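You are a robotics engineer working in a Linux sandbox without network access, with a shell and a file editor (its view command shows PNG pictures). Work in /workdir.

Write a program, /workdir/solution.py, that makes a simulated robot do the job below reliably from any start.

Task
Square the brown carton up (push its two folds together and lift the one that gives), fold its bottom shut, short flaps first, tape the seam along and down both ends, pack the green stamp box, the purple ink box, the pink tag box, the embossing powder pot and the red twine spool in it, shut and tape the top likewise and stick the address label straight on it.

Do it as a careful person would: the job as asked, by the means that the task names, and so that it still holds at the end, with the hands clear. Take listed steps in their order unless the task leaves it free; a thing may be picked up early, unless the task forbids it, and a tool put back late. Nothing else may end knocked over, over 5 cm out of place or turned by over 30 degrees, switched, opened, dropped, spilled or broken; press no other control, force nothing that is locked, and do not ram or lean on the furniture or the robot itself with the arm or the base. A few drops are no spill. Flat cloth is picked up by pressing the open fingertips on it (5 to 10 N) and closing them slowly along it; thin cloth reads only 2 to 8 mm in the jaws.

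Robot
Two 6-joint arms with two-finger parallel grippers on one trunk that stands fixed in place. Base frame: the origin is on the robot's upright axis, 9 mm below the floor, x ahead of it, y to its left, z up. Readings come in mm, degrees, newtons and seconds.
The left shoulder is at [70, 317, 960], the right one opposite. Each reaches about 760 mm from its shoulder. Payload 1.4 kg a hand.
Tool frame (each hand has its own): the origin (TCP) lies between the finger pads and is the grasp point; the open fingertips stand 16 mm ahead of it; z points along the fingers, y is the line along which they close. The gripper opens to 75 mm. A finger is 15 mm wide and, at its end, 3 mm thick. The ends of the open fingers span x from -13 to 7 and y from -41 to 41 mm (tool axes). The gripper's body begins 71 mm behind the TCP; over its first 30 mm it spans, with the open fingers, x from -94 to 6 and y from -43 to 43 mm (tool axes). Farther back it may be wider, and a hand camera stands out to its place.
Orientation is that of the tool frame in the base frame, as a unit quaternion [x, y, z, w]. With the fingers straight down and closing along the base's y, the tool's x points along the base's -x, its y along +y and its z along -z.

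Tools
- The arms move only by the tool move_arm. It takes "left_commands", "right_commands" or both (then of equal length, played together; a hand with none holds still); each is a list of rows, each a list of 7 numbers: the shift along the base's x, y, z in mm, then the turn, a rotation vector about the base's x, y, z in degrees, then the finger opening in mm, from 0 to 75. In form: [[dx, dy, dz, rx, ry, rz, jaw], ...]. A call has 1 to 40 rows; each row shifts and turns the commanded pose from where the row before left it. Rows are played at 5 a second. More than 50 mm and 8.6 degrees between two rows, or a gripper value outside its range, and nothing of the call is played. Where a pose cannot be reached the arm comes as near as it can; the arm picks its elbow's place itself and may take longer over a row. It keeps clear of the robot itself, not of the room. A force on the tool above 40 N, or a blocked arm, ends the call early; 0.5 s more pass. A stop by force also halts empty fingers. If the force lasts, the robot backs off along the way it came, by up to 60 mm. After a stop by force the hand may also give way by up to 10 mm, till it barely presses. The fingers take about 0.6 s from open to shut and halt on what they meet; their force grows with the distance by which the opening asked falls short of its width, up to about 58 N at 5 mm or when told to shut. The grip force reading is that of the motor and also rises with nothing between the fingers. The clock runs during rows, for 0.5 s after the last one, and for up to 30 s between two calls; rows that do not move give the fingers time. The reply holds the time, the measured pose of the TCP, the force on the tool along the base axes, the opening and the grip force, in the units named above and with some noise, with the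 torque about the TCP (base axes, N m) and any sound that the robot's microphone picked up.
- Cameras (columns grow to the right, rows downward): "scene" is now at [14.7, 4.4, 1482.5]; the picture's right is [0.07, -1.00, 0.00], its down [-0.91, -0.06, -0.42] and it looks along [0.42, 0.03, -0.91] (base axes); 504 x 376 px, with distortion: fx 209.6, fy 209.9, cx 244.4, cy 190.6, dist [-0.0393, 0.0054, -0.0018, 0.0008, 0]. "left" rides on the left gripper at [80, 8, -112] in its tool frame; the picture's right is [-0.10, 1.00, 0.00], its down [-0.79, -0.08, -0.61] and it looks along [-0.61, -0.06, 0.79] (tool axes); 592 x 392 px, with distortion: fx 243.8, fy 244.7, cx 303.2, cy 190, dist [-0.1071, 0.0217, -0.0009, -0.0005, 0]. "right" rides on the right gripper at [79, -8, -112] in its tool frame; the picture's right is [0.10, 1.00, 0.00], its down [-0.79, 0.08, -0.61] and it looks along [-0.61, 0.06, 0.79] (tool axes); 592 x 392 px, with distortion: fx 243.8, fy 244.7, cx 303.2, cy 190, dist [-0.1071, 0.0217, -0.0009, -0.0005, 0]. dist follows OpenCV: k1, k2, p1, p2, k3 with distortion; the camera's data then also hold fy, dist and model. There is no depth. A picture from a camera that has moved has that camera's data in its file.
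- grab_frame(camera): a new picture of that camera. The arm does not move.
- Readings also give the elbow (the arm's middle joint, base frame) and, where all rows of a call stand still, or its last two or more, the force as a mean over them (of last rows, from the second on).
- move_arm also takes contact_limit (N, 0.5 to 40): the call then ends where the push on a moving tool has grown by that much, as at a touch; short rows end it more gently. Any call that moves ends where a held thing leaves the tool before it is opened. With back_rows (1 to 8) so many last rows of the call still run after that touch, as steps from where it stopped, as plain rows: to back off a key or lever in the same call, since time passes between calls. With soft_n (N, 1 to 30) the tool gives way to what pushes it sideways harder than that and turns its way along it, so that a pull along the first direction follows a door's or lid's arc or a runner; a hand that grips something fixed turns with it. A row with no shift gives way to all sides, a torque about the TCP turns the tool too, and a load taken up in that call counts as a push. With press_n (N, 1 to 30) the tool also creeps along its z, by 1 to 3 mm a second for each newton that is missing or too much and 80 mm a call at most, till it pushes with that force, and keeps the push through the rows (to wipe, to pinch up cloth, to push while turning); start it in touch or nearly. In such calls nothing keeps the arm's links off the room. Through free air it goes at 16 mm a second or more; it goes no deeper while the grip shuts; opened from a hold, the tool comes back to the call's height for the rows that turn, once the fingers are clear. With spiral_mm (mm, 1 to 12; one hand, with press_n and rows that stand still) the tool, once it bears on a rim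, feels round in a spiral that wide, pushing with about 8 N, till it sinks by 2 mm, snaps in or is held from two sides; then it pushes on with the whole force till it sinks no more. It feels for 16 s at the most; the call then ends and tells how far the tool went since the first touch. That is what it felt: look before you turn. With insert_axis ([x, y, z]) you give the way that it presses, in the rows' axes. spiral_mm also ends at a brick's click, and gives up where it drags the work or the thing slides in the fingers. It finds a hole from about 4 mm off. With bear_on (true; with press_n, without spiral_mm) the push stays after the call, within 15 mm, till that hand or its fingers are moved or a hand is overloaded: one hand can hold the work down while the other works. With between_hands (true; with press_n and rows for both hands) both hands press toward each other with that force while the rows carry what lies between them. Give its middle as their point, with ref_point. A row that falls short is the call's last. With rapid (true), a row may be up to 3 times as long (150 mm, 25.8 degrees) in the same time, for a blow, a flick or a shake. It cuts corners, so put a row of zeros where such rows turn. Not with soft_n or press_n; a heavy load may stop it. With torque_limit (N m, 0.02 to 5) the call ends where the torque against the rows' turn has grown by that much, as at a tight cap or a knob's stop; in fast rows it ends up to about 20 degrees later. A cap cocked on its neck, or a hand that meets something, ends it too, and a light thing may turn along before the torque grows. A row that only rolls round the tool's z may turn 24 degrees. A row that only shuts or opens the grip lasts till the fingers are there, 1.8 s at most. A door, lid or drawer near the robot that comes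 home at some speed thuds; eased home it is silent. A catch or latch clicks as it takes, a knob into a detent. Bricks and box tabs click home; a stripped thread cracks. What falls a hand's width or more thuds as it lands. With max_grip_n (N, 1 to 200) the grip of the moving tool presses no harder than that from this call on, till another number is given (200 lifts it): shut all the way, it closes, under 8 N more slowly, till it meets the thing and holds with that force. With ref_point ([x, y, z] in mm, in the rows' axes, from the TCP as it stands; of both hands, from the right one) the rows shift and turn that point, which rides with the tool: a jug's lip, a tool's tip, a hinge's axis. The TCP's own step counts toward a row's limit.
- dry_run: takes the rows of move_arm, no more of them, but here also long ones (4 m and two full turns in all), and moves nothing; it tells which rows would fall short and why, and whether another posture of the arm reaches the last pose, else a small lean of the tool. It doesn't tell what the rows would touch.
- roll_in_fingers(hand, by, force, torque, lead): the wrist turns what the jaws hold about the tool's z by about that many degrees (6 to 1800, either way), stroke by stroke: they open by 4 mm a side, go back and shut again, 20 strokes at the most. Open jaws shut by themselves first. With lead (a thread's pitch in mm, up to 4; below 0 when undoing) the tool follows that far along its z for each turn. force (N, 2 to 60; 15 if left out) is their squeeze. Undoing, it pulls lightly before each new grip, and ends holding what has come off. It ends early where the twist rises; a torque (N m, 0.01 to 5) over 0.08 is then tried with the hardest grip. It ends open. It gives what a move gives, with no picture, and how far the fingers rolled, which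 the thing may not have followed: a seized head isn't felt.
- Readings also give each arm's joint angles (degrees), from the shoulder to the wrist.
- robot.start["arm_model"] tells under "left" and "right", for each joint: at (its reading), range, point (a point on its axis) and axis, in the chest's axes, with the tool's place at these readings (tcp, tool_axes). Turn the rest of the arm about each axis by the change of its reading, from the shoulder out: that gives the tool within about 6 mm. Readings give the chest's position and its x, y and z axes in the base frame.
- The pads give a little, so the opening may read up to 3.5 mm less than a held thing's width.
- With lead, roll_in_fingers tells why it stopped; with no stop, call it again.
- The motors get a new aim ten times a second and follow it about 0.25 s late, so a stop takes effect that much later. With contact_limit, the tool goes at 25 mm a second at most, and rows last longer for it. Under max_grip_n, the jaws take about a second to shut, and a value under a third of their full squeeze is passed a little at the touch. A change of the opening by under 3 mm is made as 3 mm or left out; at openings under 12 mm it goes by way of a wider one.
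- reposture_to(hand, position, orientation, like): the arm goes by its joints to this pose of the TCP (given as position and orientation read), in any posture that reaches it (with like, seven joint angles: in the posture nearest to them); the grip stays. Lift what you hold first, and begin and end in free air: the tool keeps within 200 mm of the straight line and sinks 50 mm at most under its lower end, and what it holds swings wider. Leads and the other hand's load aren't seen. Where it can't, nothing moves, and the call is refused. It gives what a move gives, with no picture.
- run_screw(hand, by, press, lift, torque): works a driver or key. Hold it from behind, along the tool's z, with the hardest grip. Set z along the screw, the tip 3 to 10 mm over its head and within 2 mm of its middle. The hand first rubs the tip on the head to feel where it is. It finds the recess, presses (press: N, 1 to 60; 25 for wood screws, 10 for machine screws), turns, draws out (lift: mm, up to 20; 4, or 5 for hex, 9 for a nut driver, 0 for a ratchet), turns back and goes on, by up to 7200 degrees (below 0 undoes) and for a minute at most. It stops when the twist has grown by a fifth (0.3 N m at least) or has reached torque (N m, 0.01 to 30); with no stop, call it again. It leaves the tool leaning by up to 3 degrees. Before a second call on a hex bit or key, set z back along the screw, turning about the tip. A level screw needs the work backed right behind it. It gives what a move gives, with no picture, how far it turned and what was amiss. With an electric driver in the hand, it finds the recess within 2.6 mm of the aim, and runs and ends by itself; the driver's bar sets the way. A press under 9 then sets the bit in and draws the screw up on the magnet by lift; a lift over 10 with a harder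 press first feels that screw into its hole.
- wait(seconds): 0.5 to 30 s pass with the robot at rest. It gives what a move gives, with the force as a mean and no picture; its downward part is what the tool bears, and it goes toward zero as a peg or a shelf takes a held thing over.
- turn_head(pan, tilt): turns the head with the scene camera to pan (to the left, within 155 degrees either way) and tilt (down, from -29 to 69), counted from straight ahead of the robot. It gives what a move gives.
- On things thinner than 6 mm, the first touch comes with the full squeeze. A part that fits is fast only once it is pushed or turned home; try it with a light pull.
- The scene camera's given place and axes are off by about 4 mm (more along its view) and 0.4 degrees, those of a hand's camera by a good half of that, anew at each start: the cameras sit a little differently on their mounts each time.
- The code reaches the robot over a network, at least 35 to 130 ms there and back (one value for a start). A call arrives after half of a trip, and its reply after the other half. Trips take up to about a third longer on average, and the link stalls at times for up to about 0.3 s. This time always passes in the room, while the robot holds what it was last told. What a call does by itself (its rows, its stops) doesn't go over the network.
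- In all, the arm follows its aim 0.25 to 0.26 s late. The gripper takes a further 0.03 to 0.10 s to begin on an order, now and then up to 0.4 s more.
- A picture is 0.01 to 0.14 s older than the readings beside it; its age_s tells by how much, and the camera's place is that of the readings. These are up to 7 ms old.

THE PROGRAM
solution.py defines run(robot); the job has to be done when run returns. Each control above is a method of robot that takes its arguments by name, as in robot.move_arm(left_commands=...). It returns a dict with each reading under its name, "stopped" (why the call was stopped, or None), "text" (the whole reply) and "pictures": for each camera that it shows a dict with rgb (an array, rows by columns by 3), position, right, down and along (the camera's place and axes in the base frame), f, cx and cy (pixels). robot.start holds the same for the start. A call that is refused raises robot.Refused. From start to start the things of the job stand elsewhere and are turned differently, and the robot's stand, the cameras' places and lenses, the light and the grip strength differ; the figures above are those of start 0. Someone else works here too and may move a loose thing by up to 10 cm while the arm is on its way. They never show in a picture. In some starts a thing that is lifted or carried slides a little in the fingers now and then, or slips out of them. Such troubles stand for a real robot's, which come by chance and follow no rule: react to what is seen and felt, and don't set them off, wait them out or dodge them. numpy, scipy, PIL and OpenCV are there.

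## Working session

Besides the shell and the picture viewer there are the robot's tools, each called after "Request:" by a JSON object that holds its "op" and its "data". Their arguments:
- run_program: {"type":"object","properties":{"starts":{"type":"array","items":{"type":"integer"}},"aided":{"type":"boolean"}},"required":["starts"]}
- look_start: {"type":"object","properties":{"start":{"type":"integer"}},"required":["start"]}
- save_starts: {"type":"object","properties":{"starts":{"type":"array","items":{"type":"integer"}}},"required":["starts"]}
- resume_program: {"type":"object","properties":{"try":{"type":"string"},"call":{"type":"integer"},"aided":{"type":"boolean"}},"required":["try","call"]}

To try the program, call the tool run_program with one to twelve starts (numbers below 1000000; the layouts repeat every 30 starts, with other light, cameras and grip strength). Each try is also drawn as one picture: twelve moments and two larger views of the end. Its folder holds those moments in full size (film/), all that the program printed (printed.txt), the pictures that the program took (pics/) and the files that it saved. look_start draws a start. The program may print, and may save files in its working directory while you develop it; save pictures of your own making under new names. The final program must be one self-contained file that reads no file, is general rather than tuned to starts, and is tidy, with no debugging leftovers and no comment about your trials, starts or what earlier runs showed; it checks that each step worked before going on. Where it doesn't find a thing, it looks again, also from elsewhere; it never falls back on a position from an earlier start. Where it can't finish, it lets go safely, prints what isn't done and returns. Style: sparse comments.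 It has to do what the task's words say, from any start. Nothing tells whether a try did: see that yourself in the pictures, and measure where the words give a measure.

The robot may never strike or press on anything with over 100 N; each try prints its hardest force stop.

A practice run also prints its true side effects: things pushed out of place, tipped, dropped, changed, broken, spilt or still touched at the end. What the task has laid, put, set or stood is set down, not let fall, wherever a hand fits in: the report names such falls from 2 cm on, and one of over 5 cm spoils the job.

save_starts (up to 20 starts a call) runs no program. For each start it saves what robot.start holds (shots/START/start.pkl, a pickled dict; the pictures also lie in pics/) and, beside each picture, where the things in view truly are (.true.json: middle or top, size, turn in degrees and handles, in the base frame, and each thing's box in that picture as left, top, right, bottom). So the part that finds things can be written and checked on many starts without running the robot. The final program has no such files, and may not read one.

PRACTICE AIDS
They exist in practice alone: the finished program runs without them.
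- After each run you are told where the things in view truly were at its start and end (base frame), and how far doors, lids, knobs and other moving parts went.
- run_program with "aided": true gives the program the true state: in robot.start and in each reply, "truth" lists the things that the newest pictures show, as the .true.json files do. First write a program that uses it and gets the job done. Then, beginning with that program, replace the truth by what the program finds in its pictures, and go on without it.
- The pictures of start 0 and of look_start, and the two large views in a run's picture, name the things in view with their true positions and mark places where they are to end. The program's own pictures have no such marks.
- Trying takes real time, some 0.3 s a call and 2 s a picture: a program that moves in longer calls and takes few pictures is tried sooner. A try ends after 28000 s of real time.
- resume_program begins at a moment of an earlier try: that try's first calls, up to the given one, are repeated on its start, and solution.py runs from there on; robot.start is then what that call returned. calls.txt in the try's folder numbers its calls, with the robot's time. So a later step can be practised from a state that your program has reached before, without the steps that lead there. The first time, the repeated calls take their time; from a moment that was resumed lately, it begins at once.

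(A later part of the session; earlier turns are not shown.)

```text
truly, parts that move: brown carton left bottom flap turns from 90 (shut) to 0 (open) degrees: 0 at the start, 0 to 0 on the way, 0 at the end; brown carton front bottom flap turns from 90 (shut) to 0 (open) degrees: 0 at the start, 0 to 0 on the way, 0 at the end; brown carton left wall turns from 90 (shut) to 0 (open) degrees: 2 at the start, 2 to 2 on the way, 2 at the end; brown carton back bottom flap turns from 90 (shut) to 0 (open) degrees: 0 at the start, 0 to 0 on the way, 0 at the end; brown carton back wall turns from 90 (shut) to 0 (open) degrees: 178 at the start, 178 to 178 on the way, 178 at the end; brown carton left top flap turns from 90 (shut) to 0 (open) degrees: 0 at the start, 0 to 0 on the way, 0 at the end; brown carton front top flap turns from 90 (shut) to 0 (open) degrees: 0 at the start, 0 to 0 on the way, 0 at the end; brown carton right bottom flap turns from 90 (shut) to 0 (open) degrees: -0 at the start, -0 to -0 on the way, -0 at the end

start 12: the program ran to its end; ended at 70 s after 68 calls; force stops 0; side effects: none; picture: runs/047_start12/film.png
truly, at the start (base frame, mm): brown carton middle [476.0, 208.0, 748.0], turned -80.0 degrees; green stamp box middle [326.0, 531.0, 767.0], turned 49.0 degrees; brown carton inside top [432.0, 201.0, 825.0], turned -80.0 degrees; purple ink box middle [393.0, 473.0, 765.0], turned 49.0 degrees; pink tag box middle [460.0, 414.0, 763.0], turned 49.0 degrees; embossing powder pot middle [412.0, 565.0, 771.0], turned 49.0 degrees; red twine spool middle [483.0, 503.0, 772.0], turned 49.0 degrees; address label middle [621.0, -284.0, 821.0], turned -74.0 degrees; brown carton back bottom flap middle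 [414.0, 45.0, 757.0], turned to 0.0 degrees (shut 90.0, open 0.0); brown carton front bottom flap middle [388.0, 193.0, 748.0], turned to 0.0 degrees (shut 90.0, open 0.0); order goods board middle [419.0, 498.0, 751.0], turned 49.0 degrees; brown carton back wall middle [502.0, 61.0, 757.0], turned to 178.0 degrees (shut 90.0, open 0.0); brown carton left bottom flap middle [387.0, 223.0, 754.0], turned to 0.0 degrees (shut 90.0, open 0.0); brown carton left wall middle [471.0, 238.0, 754.0], turned to 2.0 degrees (shut 90.0, open 0.0); red tape gun middle [561.0, -108.0, 775.0], turned 16.0 degrees; brown carton back top flap middle [589.0, 76.0, 757.0], turned to 0.0 degrees (shut 90.0, open 0.0)
truly, at the end (base frame, mm): brown carton middle [476.0, 208.0, 748.0], turned -80.0 degrees; green stamp box middle [326.0, 531.0, 767.0], turned 49.0 degrees; brown carton inside top [432.0, 201.0, 825.0], turned -80.0 degrees; purple ink box middle [393.0, 473.0, 765.0], turned 49.0 degrees; pink tag box middle [460.0, 414.0, 763.0], turned 49.0 degrees; embossing powder pot middle [412.0, 565.0, 771.0], turned 49.0 degrees; address label middle [621.0, -284.0, 821.0], turned -74.0 degrees; brown carton left bottom flap middle [387.0, 223.0, 754.0], turned to 0.0 degrees (shut 90.0, open 0.0); brown carton front bottom flap middle [388.0, 193.0, 748.0], turned to 0.0 degrees (shut 90.0, open 0.0); brown carton left wall middle [471.0, 238.0, 754.0], turned to 2.0 degrees (shut 90.0, open 0.0); order goods board middle [419.0, 498.0, 751.0], turned 49.0 degrees; brown carton left top flap middle [554.0, 253.0, 754.0], turned to 0.0 degrees (shut 90.0, open 0.0); brown carton back bottom flap middle [414.0, 45.0, 757.0], turned to 0.0 degrees (shut 90.0, open 0.0); brown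 carton front top flap middle [563.0, 224.0, 748.0], turned to 0.0 degrees (shut 90.0, open 0.0); brown carton right bottom flap middle [423.0, 16.0, 751.0], turned to -0.0 degrees (shut 90.0, open 0.0); brown carton back wall middle [502.0, 61.0, 757.0], turned to 178.0 degrees (shut 90.0, open 0.0)
truly, parts that move: brown carton back bottom flap turns from 90 (shut) to 0 (open) degrees: 0 at the start, 0 to 0 on the way, 0 at the end; brown carton front bottom flap turns from 90 (shut) to 0 (open) degrees: 0 at the start, 0 to 0 on the way, 0 at the end; brown carton back wall turns from 90 (shut) to 0 (open) degrees: 178 at the start, 178 to 178 on the way, 178 at the end; brown carton left bottom flap turns from 90 (shut) to 0 (open) degrees: 0 at the start, 0 to 0 on the way, 0 at the end; brown carton left wall turns from 90 (shut) to 0 (open) degrees: 2 at the start, 2 to 2 on the way, 2 at the end; brown carton back top flap turns from 90 (shut) to 0 (open) degrees: 0 at the start, 0 to 0 on the way, 0 at the end; brown carton left top flap turns from 90 (shut) to 0 (open) degrees: 0 at the start, 0 to 0 on the way, 0 at the end; brown carton front top flap turns from 90 (shut) to 0 (open) degrees: 0 at the start, 0 to 0 on the way, 0 at the end

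start 16: the program ran to its end; ended at 70 s after 68 calls; force stops 0; side effects: none; picture: runs/047_start16/film.png
truly, at the start (base frame, mm): brown carton middle [480.0, -71.0, 749.0], turned -105.0 degrees; green stamp box middle [617.0, 190.0, 768.0], turned -114.0 degrees; brown carton inside top [437.0, -59.0, 825.0], turned -105.0 degrees; purple ink box middle [536.0, 226.0, 766.0], turned -114.0 degrees; pink tag box middle [454.0, 262.0, 764.0], turned -114.0 degrees; embossing powder pot middle [545.0, 132.0, 772.0], turned -114.0 degrees; red twine spool middle [458.0, 170.0, 773.0], turned -114.0 degrees; brown carton back bottom flap middle [357.0, -193.0, 758.0], turned to 0.0 degrees (shut 90.0, open 0.0); brown carton front bottom flap middle [394.0, -48.0, 749.0], turned to 0.0 degrees (shut 90.0, open 0.0); brown carton left bottom flap middle [406.0, -20.0, 755.0], turned to 0.0 degrees (shut 90.0, open 0.0); brown carton back wall middle [442.0, -216.0, 758.0], turned to 178.0 degrees (shut 90.0, open 0.0); brown carton left wall middle [488.0, -42.0, 755.0], turned to 2.0 degrees (shut 90.0, open 0.0); brown carton back top flap middle [528.0, -238.0, 758.0], turned to 0.0 degrees (shut 90.0, open 0.0); brown carton front top flap middle [566.0, -93.0, 749.0], turned to 0.0 degrees (shut 90.0, open 0.0); red tape gun middle [388.0, -388.0, 776.0], turned -3.0 degrees; brown carton left top flap middle [570.0, -63.0, 755.0], turned to 0.0 degrees (shut 90.0, open 0.0)
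truly, at the end (base frame, mm): brown carton middle [480.0, -71.0, 749.0], turned -105.0 degrees; green stamp box middle [617.0, 190.0, 768.0], turned -114.0 degrees; brown carton inside top [437.0, -59.0, 825.0], turned -105.0 degrees; purple ink box middle [536.0, 226.0, 766.0], turned -114.0 degrees; pink tag box middle [454.0, 262.0, 764.0], turned -114.0 degrees; embossing powder pot middle [545.0, 132.0, 772.0], turned -114.0 degrees; red twine spool middle [458.0, 170.0, 773.0], turned -114.0 degrees; address label middle [364.0, -576.0, 822.0], turned -117.0 degrees; brown carton right bottom flap middle [353.0, -223.0, 751.0], turned to -0.0 degrees (shut 90.0, open 0.0); red tape gun middle [388.0, -388.0, 776.0], turned -3.0 degrees; brown carton back bottom flap middle [357.0, -193.0, 758.0], turned to 0.0 degrees (shut 90.0, open 0.0); brown carton back wall middle [442.0, -216.0, 758.0], turned to 178.0 degrees (shut 90.0, open 0.0); brown carton back top flap middle [528.0, -238.0, 758.0], turned to 0.0 degrees (shut 90.0, open 0.0); order goods board middle [518.0, 194.0, 752.0], turned -114.0 degrees; brown carton front bottom flap middle [394.0, -48.0, 749.0], turned to 0.0 degrees (shut 90.0, open 0.0); label feeder middle [387.0, -587.0, 784.0], turned -117.0 degrees
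truly, parts that move: brown carton back bottom flap turns from 90 (shut) to 0 (open) degrees: 0 at the start, 0 to 0 on the way, 0 at the end; brown carton front bottom flap turns from 90 (shut) to 0 (open) degrees: 0 at the start, 0 to 0 on the way, 0 at the end; brown carton left bottom flap turns from 90 (shut) to 0 (open) degrees: 0 at the start, 0 to 0 on the way, 0 at the end; brown carton back wall turns from 90 (shut) to 0 (open) degrees: 178 at the start, 178 to 178 on the way, 178 at the end; brown carton left wall turns from 90 (shut) to 0 (open) degrees: 2 at the start, 2 to 2 on the way, 2 at the end; brown carton back top flap turns from 90 (shut) to 0 (open) degrees: 0 at the start, 0 to 0 on the way, 0 at the end; brown carton front top flap turns from 90 (shut) to 0 (open) degrees: 0 at the start, 0 to 0 on the way, 0 at the end; brown carton left top flap turns from 90 (shut) to 0 (open) degrees: 0 at the start, 0 to 0 on the way, 0 at the end

start 22: the program ran to its end; ended at 72 s after 68 calls; force stops 0; side effects: none; picture: runs/047_start22/film.png
truly, at the start (base frame, mm): brown carton middle [427.0, 162.0, 751.0], turned -1.0 degrees; green stamp box middle [511.0, 445.0, 770.0], turned -84.0 degrees; brown carton inside top [426.0, 117.0, 828.0], turned -1.0 degrees; purple ink box middle [423.0, 436.0, 768.0], turned -84.0 degrees; pink tag box middle [334.0, 427.0, 766.0], turned -84.0 degrees; embossing powder pot middle [477.0, 360.0, 774.0], turned -84.0 degrees; red twine spool middle [383.0, 350.0, 775.0], turned -84.0 degrees; address label middle [491.0, -367.0, 824.0], turned -91.0 degrees; brown carton left bottom flap middle [396.0, 78.0, 757.0], turned to 0.0 degrees (shut 90.0, open 0.0); order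 goods board middle [423.0, 400.0, 754.0], turned -84.0 degrees; brown carton front bottom flap middle [426.0, 73.0, 751.0], turned to 0.0 degrees (shut 90.0, open 0.0); brown carton left top flap middle [398.0, 247.0, 757.0], turned to 0.0 degrees (shut 90.0, open 0.0); brown carton left wall middle [397.0, 162.0, 757.0], turned to 2.0 degrees (shut 90.0, open 0.0); brown carton front top flap middle [428.0, 251.0, 751.0], turned to 0.0 degrees (shut 90.0, open 0.0); brown carton back bottom flap middle [576.0, 71.0, 760.0], turned to 0.0 degrees (shut 90.0, open 0.0); brown carton back top flap middle [578.0, 249.0, 760.0], turned to 0.0 degrees (shut 90.0, open 0.0)
truly, at the end (base frame, mm): brown carton middle [427.0, 162.0, 751.0], turned -1.0 degrees; green stamp box middle [511.0, 445.0, 770.0], turned -84.0 degrees; brown carton inside top [426.0, 117.0, 828.0], turned -1.0 degrees; purple ink box middle [423.0, 436.0, 768.0], turned -84.0 degrees; pink tag box middle [334.0, 427.0, 766.0], turned -84.0 degrees; embossing powder pot middle [477.0, 360.0, 774.0], turned -84.0 degrees; red twine spool middle [383.0, 350.0, 775.0], turned -84.0 degrees; address label middle [491.0, -367.0, 824.0], turned -91.0 degrees; brown carton left top flap middle [398.0, 247.0, 757.0], turned to 0.0 degrees (shut 90.0, open 0.0); brown carton front top flap middle [428.0, 251.0, 751.0], turned to 0.0 degrees (shut 90.0, open 0.0); brown carton left wall middle [397.0, 162.0, 757.0], turned to 2.0 degrees (shut 90.0, open 0.0); order goods board middle [423.0, 400.0, 754.0], turned -84.0 degrees; label feeder middle [517.0, -368.0, 787.0], turned -91.0 degrees; brown carton left bottom flap middle [396.0, 78.0, 757.0], turned to 0.0 degrees (shut 90.0, open 0.0); red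 tape gun middle [515.0, -185.0, 778.0], turned 6.0 degrees; brown carton front bottom flap middle [426.0, 73.0, 751.0], turned to 0.0 degrees (shut 90.0, open 0.0)
truly, parts that move: brown carton left bottom flap turns from 90 (shut) to 0 (open) degrees: 0 at the start, 0 to 0 on the way, 0 at the end; brown carton front bottom flap turns from 90 (shut) to 0 (open) degrees: 0 at the start, 0 to 0 on the way, 0 at the end; brown carton left top flap turns from 90 (shut) to 0 (open) degrees: 0 at the start, 0 to 0 on the way, 0 at the end; brown carton left wall turns from 90 (shut) to 0 (open) degrees: 2 at the start, 2 to 2 on the way, 2 at the end; brown carton front top flap turns from 90 (shut) to 0 (open) degrees: 0 at the start, 0 to 0 on the way, 0 at the end; brown carton back bottom flap turns from 90 (shut) to 0 (open) degrees: 0 at the start, 0 to 0 on the way, 0 at the end; brown carton back top flap turns from 90 (shut) to 0 (open) degrees: 0 at the start, 0 to 0 on the way, 0 at the end; brown carton back wall turns from 90 (shut) to 0 (open) degrees: 178 at the start, 178 to 178 on the way, 178 at the end

start 25: the program ran to its end; ended at 67 s after 68 calls; force stops 0; side effects: none; picture: runs/047_start25/film.png
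truly, at the start (base frame, mm): brown carton middle [468.0, 289.0, 747.0], turned -68.0 degrees; green stamp box middle [323.0, 593.0, 766.0], turned 62.0 degrees; brown carton inside top [426.0, 272.0, 824.0], turned -68.0 degrees; purple ink box middle [401.0, 552.0, 764.0], turned 62.0 degrees; pink tag box middle [480.0, 510.0, 762.0], turned 62.0 degrees; embossing powder pot middle [398.0, 646.0, 770.0], turned 62.0 degrees; red twine spool middle [482.0, 602.0, 771.0], turned 62.0 degrees; address label middle [622.0, -203.0, 821.0], turned -82.0 degrees; brown carton back bottom flap middle [443.0, 117.0, 756.0], turned to 0.0 degrees (shut 90.0, open 0.0); order goods board middle [421.0, 582.0, 750.0], turned 62.0 degrees; brown carton front bottom flap middle [385.0, 255.0, 747.0], turned to 0.0 degrees (shut 90.0, open 0.0); brown carton back wall middle [525.0, 151.0, 756.0], turned to 178.0 degrees (shut 90.0, open 0.0); brown carton left bottom flap middle [378.0, 285.0, 754.0], turned to 0.0 degrees (shut 90.0, open 0.0); red tape gun middle [564.0, -64.0, 774.0], turned 11.0 degrees; brown carton left wall middle [456.0, 317.0, 754.0], turned to 2.0 degrees (shut 90.0, open 0.0); brown carton back top flap middle [607.0, 184.0, 756.0], turned to 0.0 degrees (shut 90.0, open 0.0)
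truly, at the end (base frame, mm): green stamp box middle [323.0, 593.0, 766.0], turned 62.0 degrees; brown carton inside top [426.0, 272.0, 824.0], turned -68.0 degrees; purple ink box middle [401.0, 552.0, 764.0], turned 62.0 degrees; embossing powder pot middle [398.0, 646.0, 770.0], turned 62.0 degrees; address label middle [622.0, -203.0, 821.0], turned -82.0 degrees; brown carton left bottom flap middle [378.0, 285.0, 754.0], turned to 0.0 degrees (shut 90.0, open 0.0); brown carton front bottom flap middle [385.0, 255.0, 747.0], turned to 0.0 degrees (shut 90.0, open 0.0); brown carton left wall middle [456.0, 317.0, 754.0], turned to 2.0 degrees (shut 90.0, open 0.0); brown carton back bottom flap middle [443.0, 117.0, 756.0], turned to 0.0 degrees (shut 90.0, open 0.0); brown carton left top flap middle [535.0, 349.0, 754.0], turned to 0.0 degrees (shut 90.0, open 0.0); brown carton right bottom flap middle [458.0, 90.0, 750.0], turned to -0.0 degrees (shut 90.0, open 0.0); brown carton front top flap middle [550.0, 323.0, 747.0], turned to 0.0 degrees (shut 90.0, open 0.0); brown carton back wall middle [525.0, 151.0, 756.0], turned to 178.0 degrees (shut 90.0, open 0.0); order goods board middle [421.0, 582.0, 750.0], turned 62.0 degrees; brown carton back top flap middle [607.0, 184.0, 756.0], turned to 0.0 degrees (shut 90.0, open 0.0); label feeder middle [648.0, -199.0, 783.0], turned -82.0 degrees
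truly, parts that move: brown carton back bottom flap turns from 90 (shut) to 0 (open) degrees: 0 at the start, 0 to 0 on the way, 0 at the end; brown carton front bottom flap turns from 90 (shut) to 0 (open) degrees: 0 at the start, 0 to 0 on the way, 0 at the end; brown carton back wall turns from 90 (shut) to 0 (open) degrees: 178 at the start, 178 to 178 on the way, 178 at the end; brown carton left bottom flap turns from 90 (shut) to 0 (open) degrees: 0 at the start, 0 to 0 on the way, 0 at the end; brown carton left wall turns from 90 (shut) to 0 (open) degrees: 2 at the start, 2 to 2 on the way, 2 at the end; brown carton back top flap turns from 90 (shut) to 0 (open) degrees: 0 at the start, 0 to 0 on the way, 0 at the end; brown carton left top flap turns from 90 (shut) to 0 (open) degrees: 0 at the start, 0 to 0 on the way, 0 at the end; brown carton front top flap turns from 90 (shut) to 0 (open) degrees: 0 at the start, 0 to 0 on the way, 0 at the end
```

```bash
cd /workdir && ls
```

```text
__pycache__
build.py
crop.py
dev
exp
fake.py
last.sh
mk.sh
mont.py
old
pics
runs
shots
solution.py
src
start0
v
```

```bash
cd /workdir && cat build.py && cat src/a_base.py src/b_kin.py src/c_bot.py && ls dev exp runs | head -150
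```

```text
#!/usr/bin/env python3
"""build.py [dev files...] : concatenates src/*.py (+ dev files) into solution.py"""
import sys,glob
src=''.join(open(f).read() for f in sorted(glob.glob('/workdir/src/*.py')))
for f in sys.argv[1:]: src+='\n'+(f+'\n' if '=' in f else open(f).read())
src=src.rstrip()+'\n'
compile(src,'solution.py','exec'); open('/workdir/solution.py','w').write(src)
import math

import cv2
import numpy as np
from scipy.optimize import least_squares
from scipy.spatial.transform import Rotation

X, Y, Z = np.eye(3)


def vec(*v):
    return np.array(v, float)


def unit(v):
    return np.asarray(v, float) / np.linalg.norm(v)


def rot(axis, deg):
    return cv2.Rodrigues(unit(axis) * math.radians(deg))[0]


def from_rotvec(deg):
    return cv2.Rodrigues(np.radians(np.asarray(deg, float)))[0]


def to_rotvec(R):
    return np.degrees(Rotation.from_matrix(R).as_rotvec())


def wrap(deg, period=360.0):
    return (deg + period / 2) % period - period / 2


def pose(p=(0, 0, 0), R=None):
    T = np.eye(4)
    T[:3, 3] = p
    if R is not None:
        T[:3, :3] = R
    return T


def inv(T):
    return pose(-T[:3, :3].T @ T[:3, 3], T[:3, :3].T)


def apply(T, p):
    return np.asarray(p, float) @ T[:3, :3].T + T[:3, 3]


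def shifted(T, d):
    return pose(T[:3, 3] + d, T[:3, :3])


def axes(z, x):
    """Tool axes with the fingers along z and the camera's side toward x."""
    z = unit(z)
    y = unit(np.cross(z, x))
    return np.column_stack([np.cross(y, z), y, z])


TIP = vec(0, 0, 16)
DOWN = axes(-Z, -X)


def tip_at(p, R, point=TIP):
    return pose(np.asarray(p, float) - R @ point, R)


def frame(x, y, z, yaw):
    return pose((x, y, z), rot(Z, yaw))


def azimuth(v):
    return math.degrees(math.atan2(v[1], v[0]))


def heading(T):
    return azimuth(T[:3, 0])


def sincos(deg):
    return np.sin(np.radians(deg)), np.cos(np.radians(deg))


def turn_between(A, B):
    return to_rotvec(B[:3, :3] @ A[:3, :3].T)


def blend(A, B, s, point=TIP):
    R = from_rotvec(s * turn_between(A, B)) @ A[:3, :3]
    return tip_at((1 - s) * apply(A, point) + s * apply(B, point), R, point)


def norm(v):
    return np.linalg.norm(v, axis=-1)


def dot(a, b):
    return (a * b).sum(-1)


class Failed(Exception):
    pass


# ---------------------------------------------------------------- arm geometry

HAND_BALLS = np.array([[-44, 0, -166, 33], [-44, 0, -128, 33], [10, 4, -122, 9], [32, 6, -122, 9], [54, 8, -122, 9],
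                       [84, 0, -120, 22]] + [[x, y, -86, 25] for x in (-12, -42, -72) for y in (-20, 20)], float)
FINGER_BALLS = np.array([[0, -1, 11, 5], [-4, -3, -2, 10], [-2, 0, -24, 13], [-24, 0, -26, 13],
                         [-6, 11, -55, 18], [-38, 11, -55, 18], [-72, 11, -62, 18]], float)
ARM_RADII = np.array([36] * 5 + [44, 44] + [30] * 6 + [38, 32, 32], float)


class Kinematics:
    """A base yaw, three parallel pitch joints, then a wrist yaw and a roll whose axes meet."""

    USED = [0, 1, 3, 4, 5, 6]

    def __init__(self, start, hand):
        model = start["arm_model"][hand]
        T = pose(start["chest position"], np.array(start["chest axes"]).T)
        p, d = [], []
        for i, level in zip(self.USED, (0, 0, 90, 0, 90, 0)):
            point = np.array(model["point"][i])
            p.append(apply(T, point))
            d.append(T[:3, :3] @ model["axis"][i])
            R = rot(model["axis"][i], level - model["at"][i])
            T = T @ pose(point - R @ point, R)
        self.signs = np.sign([d[0][2], 1, 1, 1, d[4][2], d[5][0]])
        self.low, self.high = np.sort([self.angles(end) for end in np.array(model["range"]).T], 0)
        self.base = vec(p[0][0], p[0][1], p[1][2])
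        self.shoulder, self.upper, self.fore = p[1][0] - p[0][0], p[2][2] - p[1][2], p[3] - p[2]
        self.wrist = p[4][0] - p[3][0]
        self.centre = axes(X, -Z).T @ (p[3] + self.wrist * X - apply(T, model["tcp"]))

    def angles(self, readings):
        return self.signs * (np.array(readings)[self.USED] - (0, 0, 0, 0, 90, 0))

    def chain(self, q):
        """Tool pose, a point on each joint's axis, the axes, and the forearm's root; for one posture or many."""
        q = np.asarray(q, float)[..., None]
        s, c = sincos(q[..., 0, :])
        out, side = c * X + s * Y, c * Y - s * X

        def pitched(deg):
            s, c = sincos(deg)
            return s * out + c * Z, s * Z - c * out

        shoulder = self.base + self.shoulder * out
        elbow = shoulder + self.upper * pitched(q[..., 1, :])[0]
        along, top = pitched(q[..., 1:3, :].sum(-2))
        root = elbow + self.fore[2] * top
        knuckle = root + self.fore[0] * along
        along, top = pitched(q[..., 1:4, :].sum(-2))
        wrist = knuckle + self.wrist * along
        s, c = sincos(q[..., 4, :])
        z, across = c * along + s * side, c * side - s * along
        s, c = sincos(q[..., 5, :])
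        T = np.zeros(z.shape[:-1] + (4, 4))
        T[..., :3, :3] = np.stack([s * across - c * top, c * across + s * top, z], -1)
        T[..., :3, 3] = wrist - T[..., :3, :3] @ self.centre
        T[..., 3, 3] = 1
        points = np.stack([self.base + 0 * z, shoulder, elbow, knuckle, wrist, wrist], -2)
        return T, points, np.stack([0 * z - Z, side, side, side, top, -z], -2), root

    def fk(self, q):
        return self.chain(q)[0]

    def torque(self, q, point, force):
        """Newton metres at the joints that make a point of the tool push with this force."""
        T, points, dirs, _ = self.chain(q)
        return dot(np.cross(apply(T, point) - points, force), dirs) / 1000

    def weight(self, q):
        """Newton metres at the joints that carry the arm itself."""
        T, points, dirs, _ = self.chain(q)
        masses = ((points[2], 15, 2), (points[3], 9, 3), (points[4], 7, 4), (apply(T, (-36, 0, -88)), 8, 6))
        return sum(dot(np.cross(p - points, w * Z), dirs) * (np.arange(6) < n) for p, w, n in masses) / 1000

    def solve(self, T):
        """Joint angles for one pose or many, and the degrees left to the nearest limit."""
        x, z = T[..., :3, 0], T[..., :3, 2]
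        W = T[..., :3, 3] + T[..., :3, :3] @ self.centre - self.base
        yaw = np.arctan2(W[..., 1], W[..., 0])
        out = np.stack([np.cos(yaw), np.sin(yaw), 0 * yaw], -1)
        pitch = np.arctan2(-z[..., 2], dot(z, out))
        aside = np.arcsin(np.clip(dot(z, np.cross(Z, out)), -1, 1))
        under = -np.sin(pitch)[..., None] * out - np.cos(pitch)[..., None] * Z
        roll = np.arctan2(dot(np.cross(under, x), z), dot(under, x))
        r = dot(W, out) - self.shoulder - self.wrist * np.cos(pitch)
        h = W[..., 2] + self.wrist * np.sin(pitch)
        a, b, span = self.upper, norm(self.fore), np.hypot(r, h)
        bend = np.arccos(np.clip((span ** 2 - a * a - b * b) / (2 * a * b), -1, 1))
        shoulder = np.arctan2(r, h) - np.arctan2(b * np.sin(bend), a + b * np.cos(bend))
        elbow = bend + math.atan2(self.fore[2], self.fore[0])
        q = np.degrees(np.stack([yaw, shoulder, elbow, pitch - shoulder - elbow + np.pi / 2, aside, roll], -1))
        return q, np.minimum(np.minimum(q - self.low, self.high - q).min(-1), (a + b - span) / 1.5)

    def nearest(self, goal, point=TIP, margin=5):
        """The reachable pose most like the goal that has a point of the tool in the same place."""
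        q, left = self.solve(goal)
        if left >= margin - 0.01:
            return goal
        low, high = self.low + margin, self.high - margin
        low[2] = 34
        place = apply(goal, point)

        def miss(q):
            T = self.fk(q)
            return np.r_[apply(T, point) - place, 4 * (T - goal)[:3, :3].ravel()]

        return self.fk(least_squares(miss, np.clip(q, low + 0.1, high - 0.1), bounds=(low, high), ftol=1e-5).x)

    def balls(self, q, jaw, held=None):
        """Balls (centre and radius) that cover the arm, the hand and what it holds."""
        T, p, dirs, root = self.chain(q)
        arm = [p[..., 1, :] + s * (p[..., 2, :] - p[..., 1, :]) for s in np.linspace(0, 1, 6)]
        arm += [root + s * (p[..., 3, :] - root) for s in np.linspace(0, 1, 8)]
        arm += [p[..., 4, :] + d * dirs[..., 4, :] for d in (45, 74)]
        finger = FINGER_BALLS + (0, jaw / 2, 0, 0)
        hand = np.vstack([HAND_BALLS, finger, finger * (1, -1, 1, 1)] + ([] if held is None else [held]))
        placed = hand[:, :3] @ np.swapaxes(T[..., :3, :3], -1, -2) + T[..., None, :3, 3]
        centres = np.concatenate([np.stack(arm, -2), placed], -2)
        radii = np.broadcast_to(np.r_[ARM_RADII, hand[:, 3]], centres.shape[:-1])
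        return np.concatenate([centres, radii[..., None]], -1)


# ---------------------------------------------------------------- motion

STIFFNESS = np.radians(vec(80, 80, 80, 10, 10, 10))
NO_FORCE = np.zeros(3)


class Arm:
    """The joints are springs: a force is made by aiming beyond the pose wanted."""

    def __init__(self, start, name):
        self.name, self.side = name, 1 if name == "left" else -1
        self.kin = Kinematics(start, name)
        self.offset, self.flex, self.backlash, self.friction, self.trim, self.sense = np.zeros((6, 6))
        self.mount = np.eye(4)
        self.jaw = start[name + "_width"]
        self.release()
        self.read(start)
        self.resync()

    def release(self):
        self.point, self.load, self.held = TIP, (TIP, 0), None

    def read(self, reply):
        self.q = self.kin.angles(reply[self.name + "_joint angles"])
        self.reading = pose(reply[self.name + "_position"],
                            Rotation.from_quat(reply[self.name + "_orientation"]).as_matrix())
        self.width = reply[self.name + "_width"]

    def resync(self):
        self.force = NO_FORCE
        self.sent, self.goal = self.reading, self.pose
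        self.track = self.kin.solve(self.goal)[0]

    def effort(self, q, force):
        return self.kin.torque(q, self.point, force) + self.kin.torque(q, self.load[0], self.load[1] * Z)

    def misreading(self, q, effort):
        return self.offset + self.backlash * self.sense - self.flex * (self.kin.weight(q) + effort)

    @property
    def pose(self):
        true = self.q + self.misreading(self.q, self.effort(self.q, self.force))
        return self.kin.fk(true) @ inv(self.kin.fk(self.q)) @ self.reading

    @property
    def tip(self):
        return apply(self.pose, self.point)

    def bearing(self, p):
        return azimuth(np.asarray(p)[:2] - self.kin.base[:2])

    def balls(self, T=None):
        return self.kin.balls(self.kin.solve(self.pose if T is None else T)[0], self.width, self.held)

    def command(self, T, force):
        """The pose to send so that the tool comes to rest at T, pushing with this force."""
        kin = self.kin
        q = kin.solve(kin.nearest(T, self.point))[0]
        self.sense = np.clip(self.sense + (q - self.track) / 0.15, -1, 1)
        self.track = q
        effort = self.effort(q, force)
        aim = q - self.misreading(q, effort) + effort / STIFFNESS + self.friction * self.sense + self.trim
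        low = np.maximum(kin.low + 0.5, (-180, -180, 20, -180, -180, -180))
        return kin.fk(np.clip(aim, low, kin.high - 0.5))


class Bot:
    def __init__(self, robot):
        self.robot = robot
        self.arms = self.left, self.right = Arm(robot.start, "left"), Arm(robot.start, "right")
        self.mount = np.eye(4)
        self.heard = ""

    def call(self, name, **arguments):
        try:
            reply = getattr(self.robot, name)(**arguments)
        except self.robot.Refused as refusal:
            raise Failed(f"{name} was refused: {refusal}")
        if "left_position" in reply:
            for arm in self.arms:
                arm.read(reply)
        self.heard += str(reply.get("heard", ""))
        return reply

    def move(self, paths, speed=35, turn=6.5, jaw=None, **options):
        """Plays waypoints (a pose, or a pose and a force) for one arm or both. False if it ended early."""
        length = max(map(len, paths.values()))
        ways = {}
        for arm, path in paths.items():
            way = [(arm.goal, arm.force)] + [w if isinstance(w, tuple) else (w, NO_FORCE) for w in path]
            ways[arm] = way + way[-1:] * (length + 1 - len(way))
            arm.jaw = arm.jaw if jaw is None else jaw
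        rows = []
        for i in range(length):
            legs = {arm: way[i] + way[i + 1] for arm, way in ways.items()}
            n = math.ceil(max(max(norm(B[:3, 3] - A[:3, 3]) / speed, norm(turn_between(A, B)) / turn,
                                  norm(g - f) / 2.5, 1) for A, f, B, g in legs.values()) - 0.01)
            for s in np.arange(1, n + 1) / n:
                for arm, (A, f, B, g) in legs.items():
                    arm.goal, arm.force = blend(A, B, s, arm.point), f + s * (g - f)
                rows += self.rows_to({arm: arm.command(arm.goal, arm.force) for arm in legs})
        for i in range(0, len(rows), 40):
            reply = self.call("move_arm", **options,
                              **{arm.name + "_commands": [row[arm] for row in rows[i:i + 40]] for arm in paths})
            if reply["stopped"] or "as far as the arm can" in reply["text"] or "would meet" in reply["text"]:
                for arm in paths:
                    arm.resync()
                return False
        return True

    @staticmethod
    def rows_to(commands):
        steps = {arm: np.r_[T[:3, 3] - arm.sent[:3, 3], turn_between(arm.sent, T)] for arm, T in commands.items()}
        n = math.ceil(max(max(norm(step[:3]) / 49, norm(step[3:]) / 8.5, 0.5) for step in steps.values()))
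        for arm, T in commands.items():
            arm.sent = T
        return [{arm: [*map(float, step / n), float(arm.jaw)] for arm, step in steps.items()}] * n

    def go(self, arm, *path, **options):
        return self.move({arm: path}, **options)

    def both(self, path_of, **options):
        return self.move({arm: path_of(arm) for arm in self.arms}, **options)

    def grip(self, arm, jaw, **options):
        self.go(arm, *[(arm.goal, arm.force)] * 2, jaw=jaw, **options)
        return arm.width


dev:
collect.py
lib.py
poses.py
survey20.py

exp:
aik.py
ba.py
ba2.py
ba3.py
cals.py
e0.py
e1.py
e10.py
e11.py
e12.py
e13.py
e14.py
e15.py
e16.py
e17.py
e18.py
e19.py
e2.py
e20.py
e21.py
e22.py
e23.py
e24.py
e25.py
e26.py
e27.py
e28.py
e29.py
e3.py
e30.py
e31.py
e32.py
e33.py
e34.py
e35.py
e36.py
e37.py
e38.py
e39.py
e4.py
e5.py
e6.py
e7.py
e8.py
e9.py
gun.py
k.py
k1.py
kp.py
lay.py
lib0.py
ortho.py
outline.py
ov.py
reach2.py
reach3.py
reach4.py
steps.py
tape.py
tape2.py
tr_005_start0.pkl
tr_005_start11.pkl
tr_005_start9.pkl

runs:
003_start0
004_start0
005_start0
005_start11
005_start9
006_start9
007_start9
008_start9
009_start9
010_start9
011_start9
012_start9
013_start9
014_start9
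015_start9
016_start9
017_start9
018_start9
019_start9
020_start9
021_start9
022_start9
023_start9
024_start0
024_start11
024_start9
025_start9
026_start9
027_start9
028_start9
029_start9
030_start9
031_start9
032_start9
033_start9
034_start9
035_start9
036_start9
037_start9
038_start9
039_start9
040_start9
041_start9
042_start9
043_start9
044_start9
045_start9
046_start9
047_start1
047_start12
047_start16
047_start22
047_start25
047_start3
047_start4
047_start5
047_start7
047_start8
```

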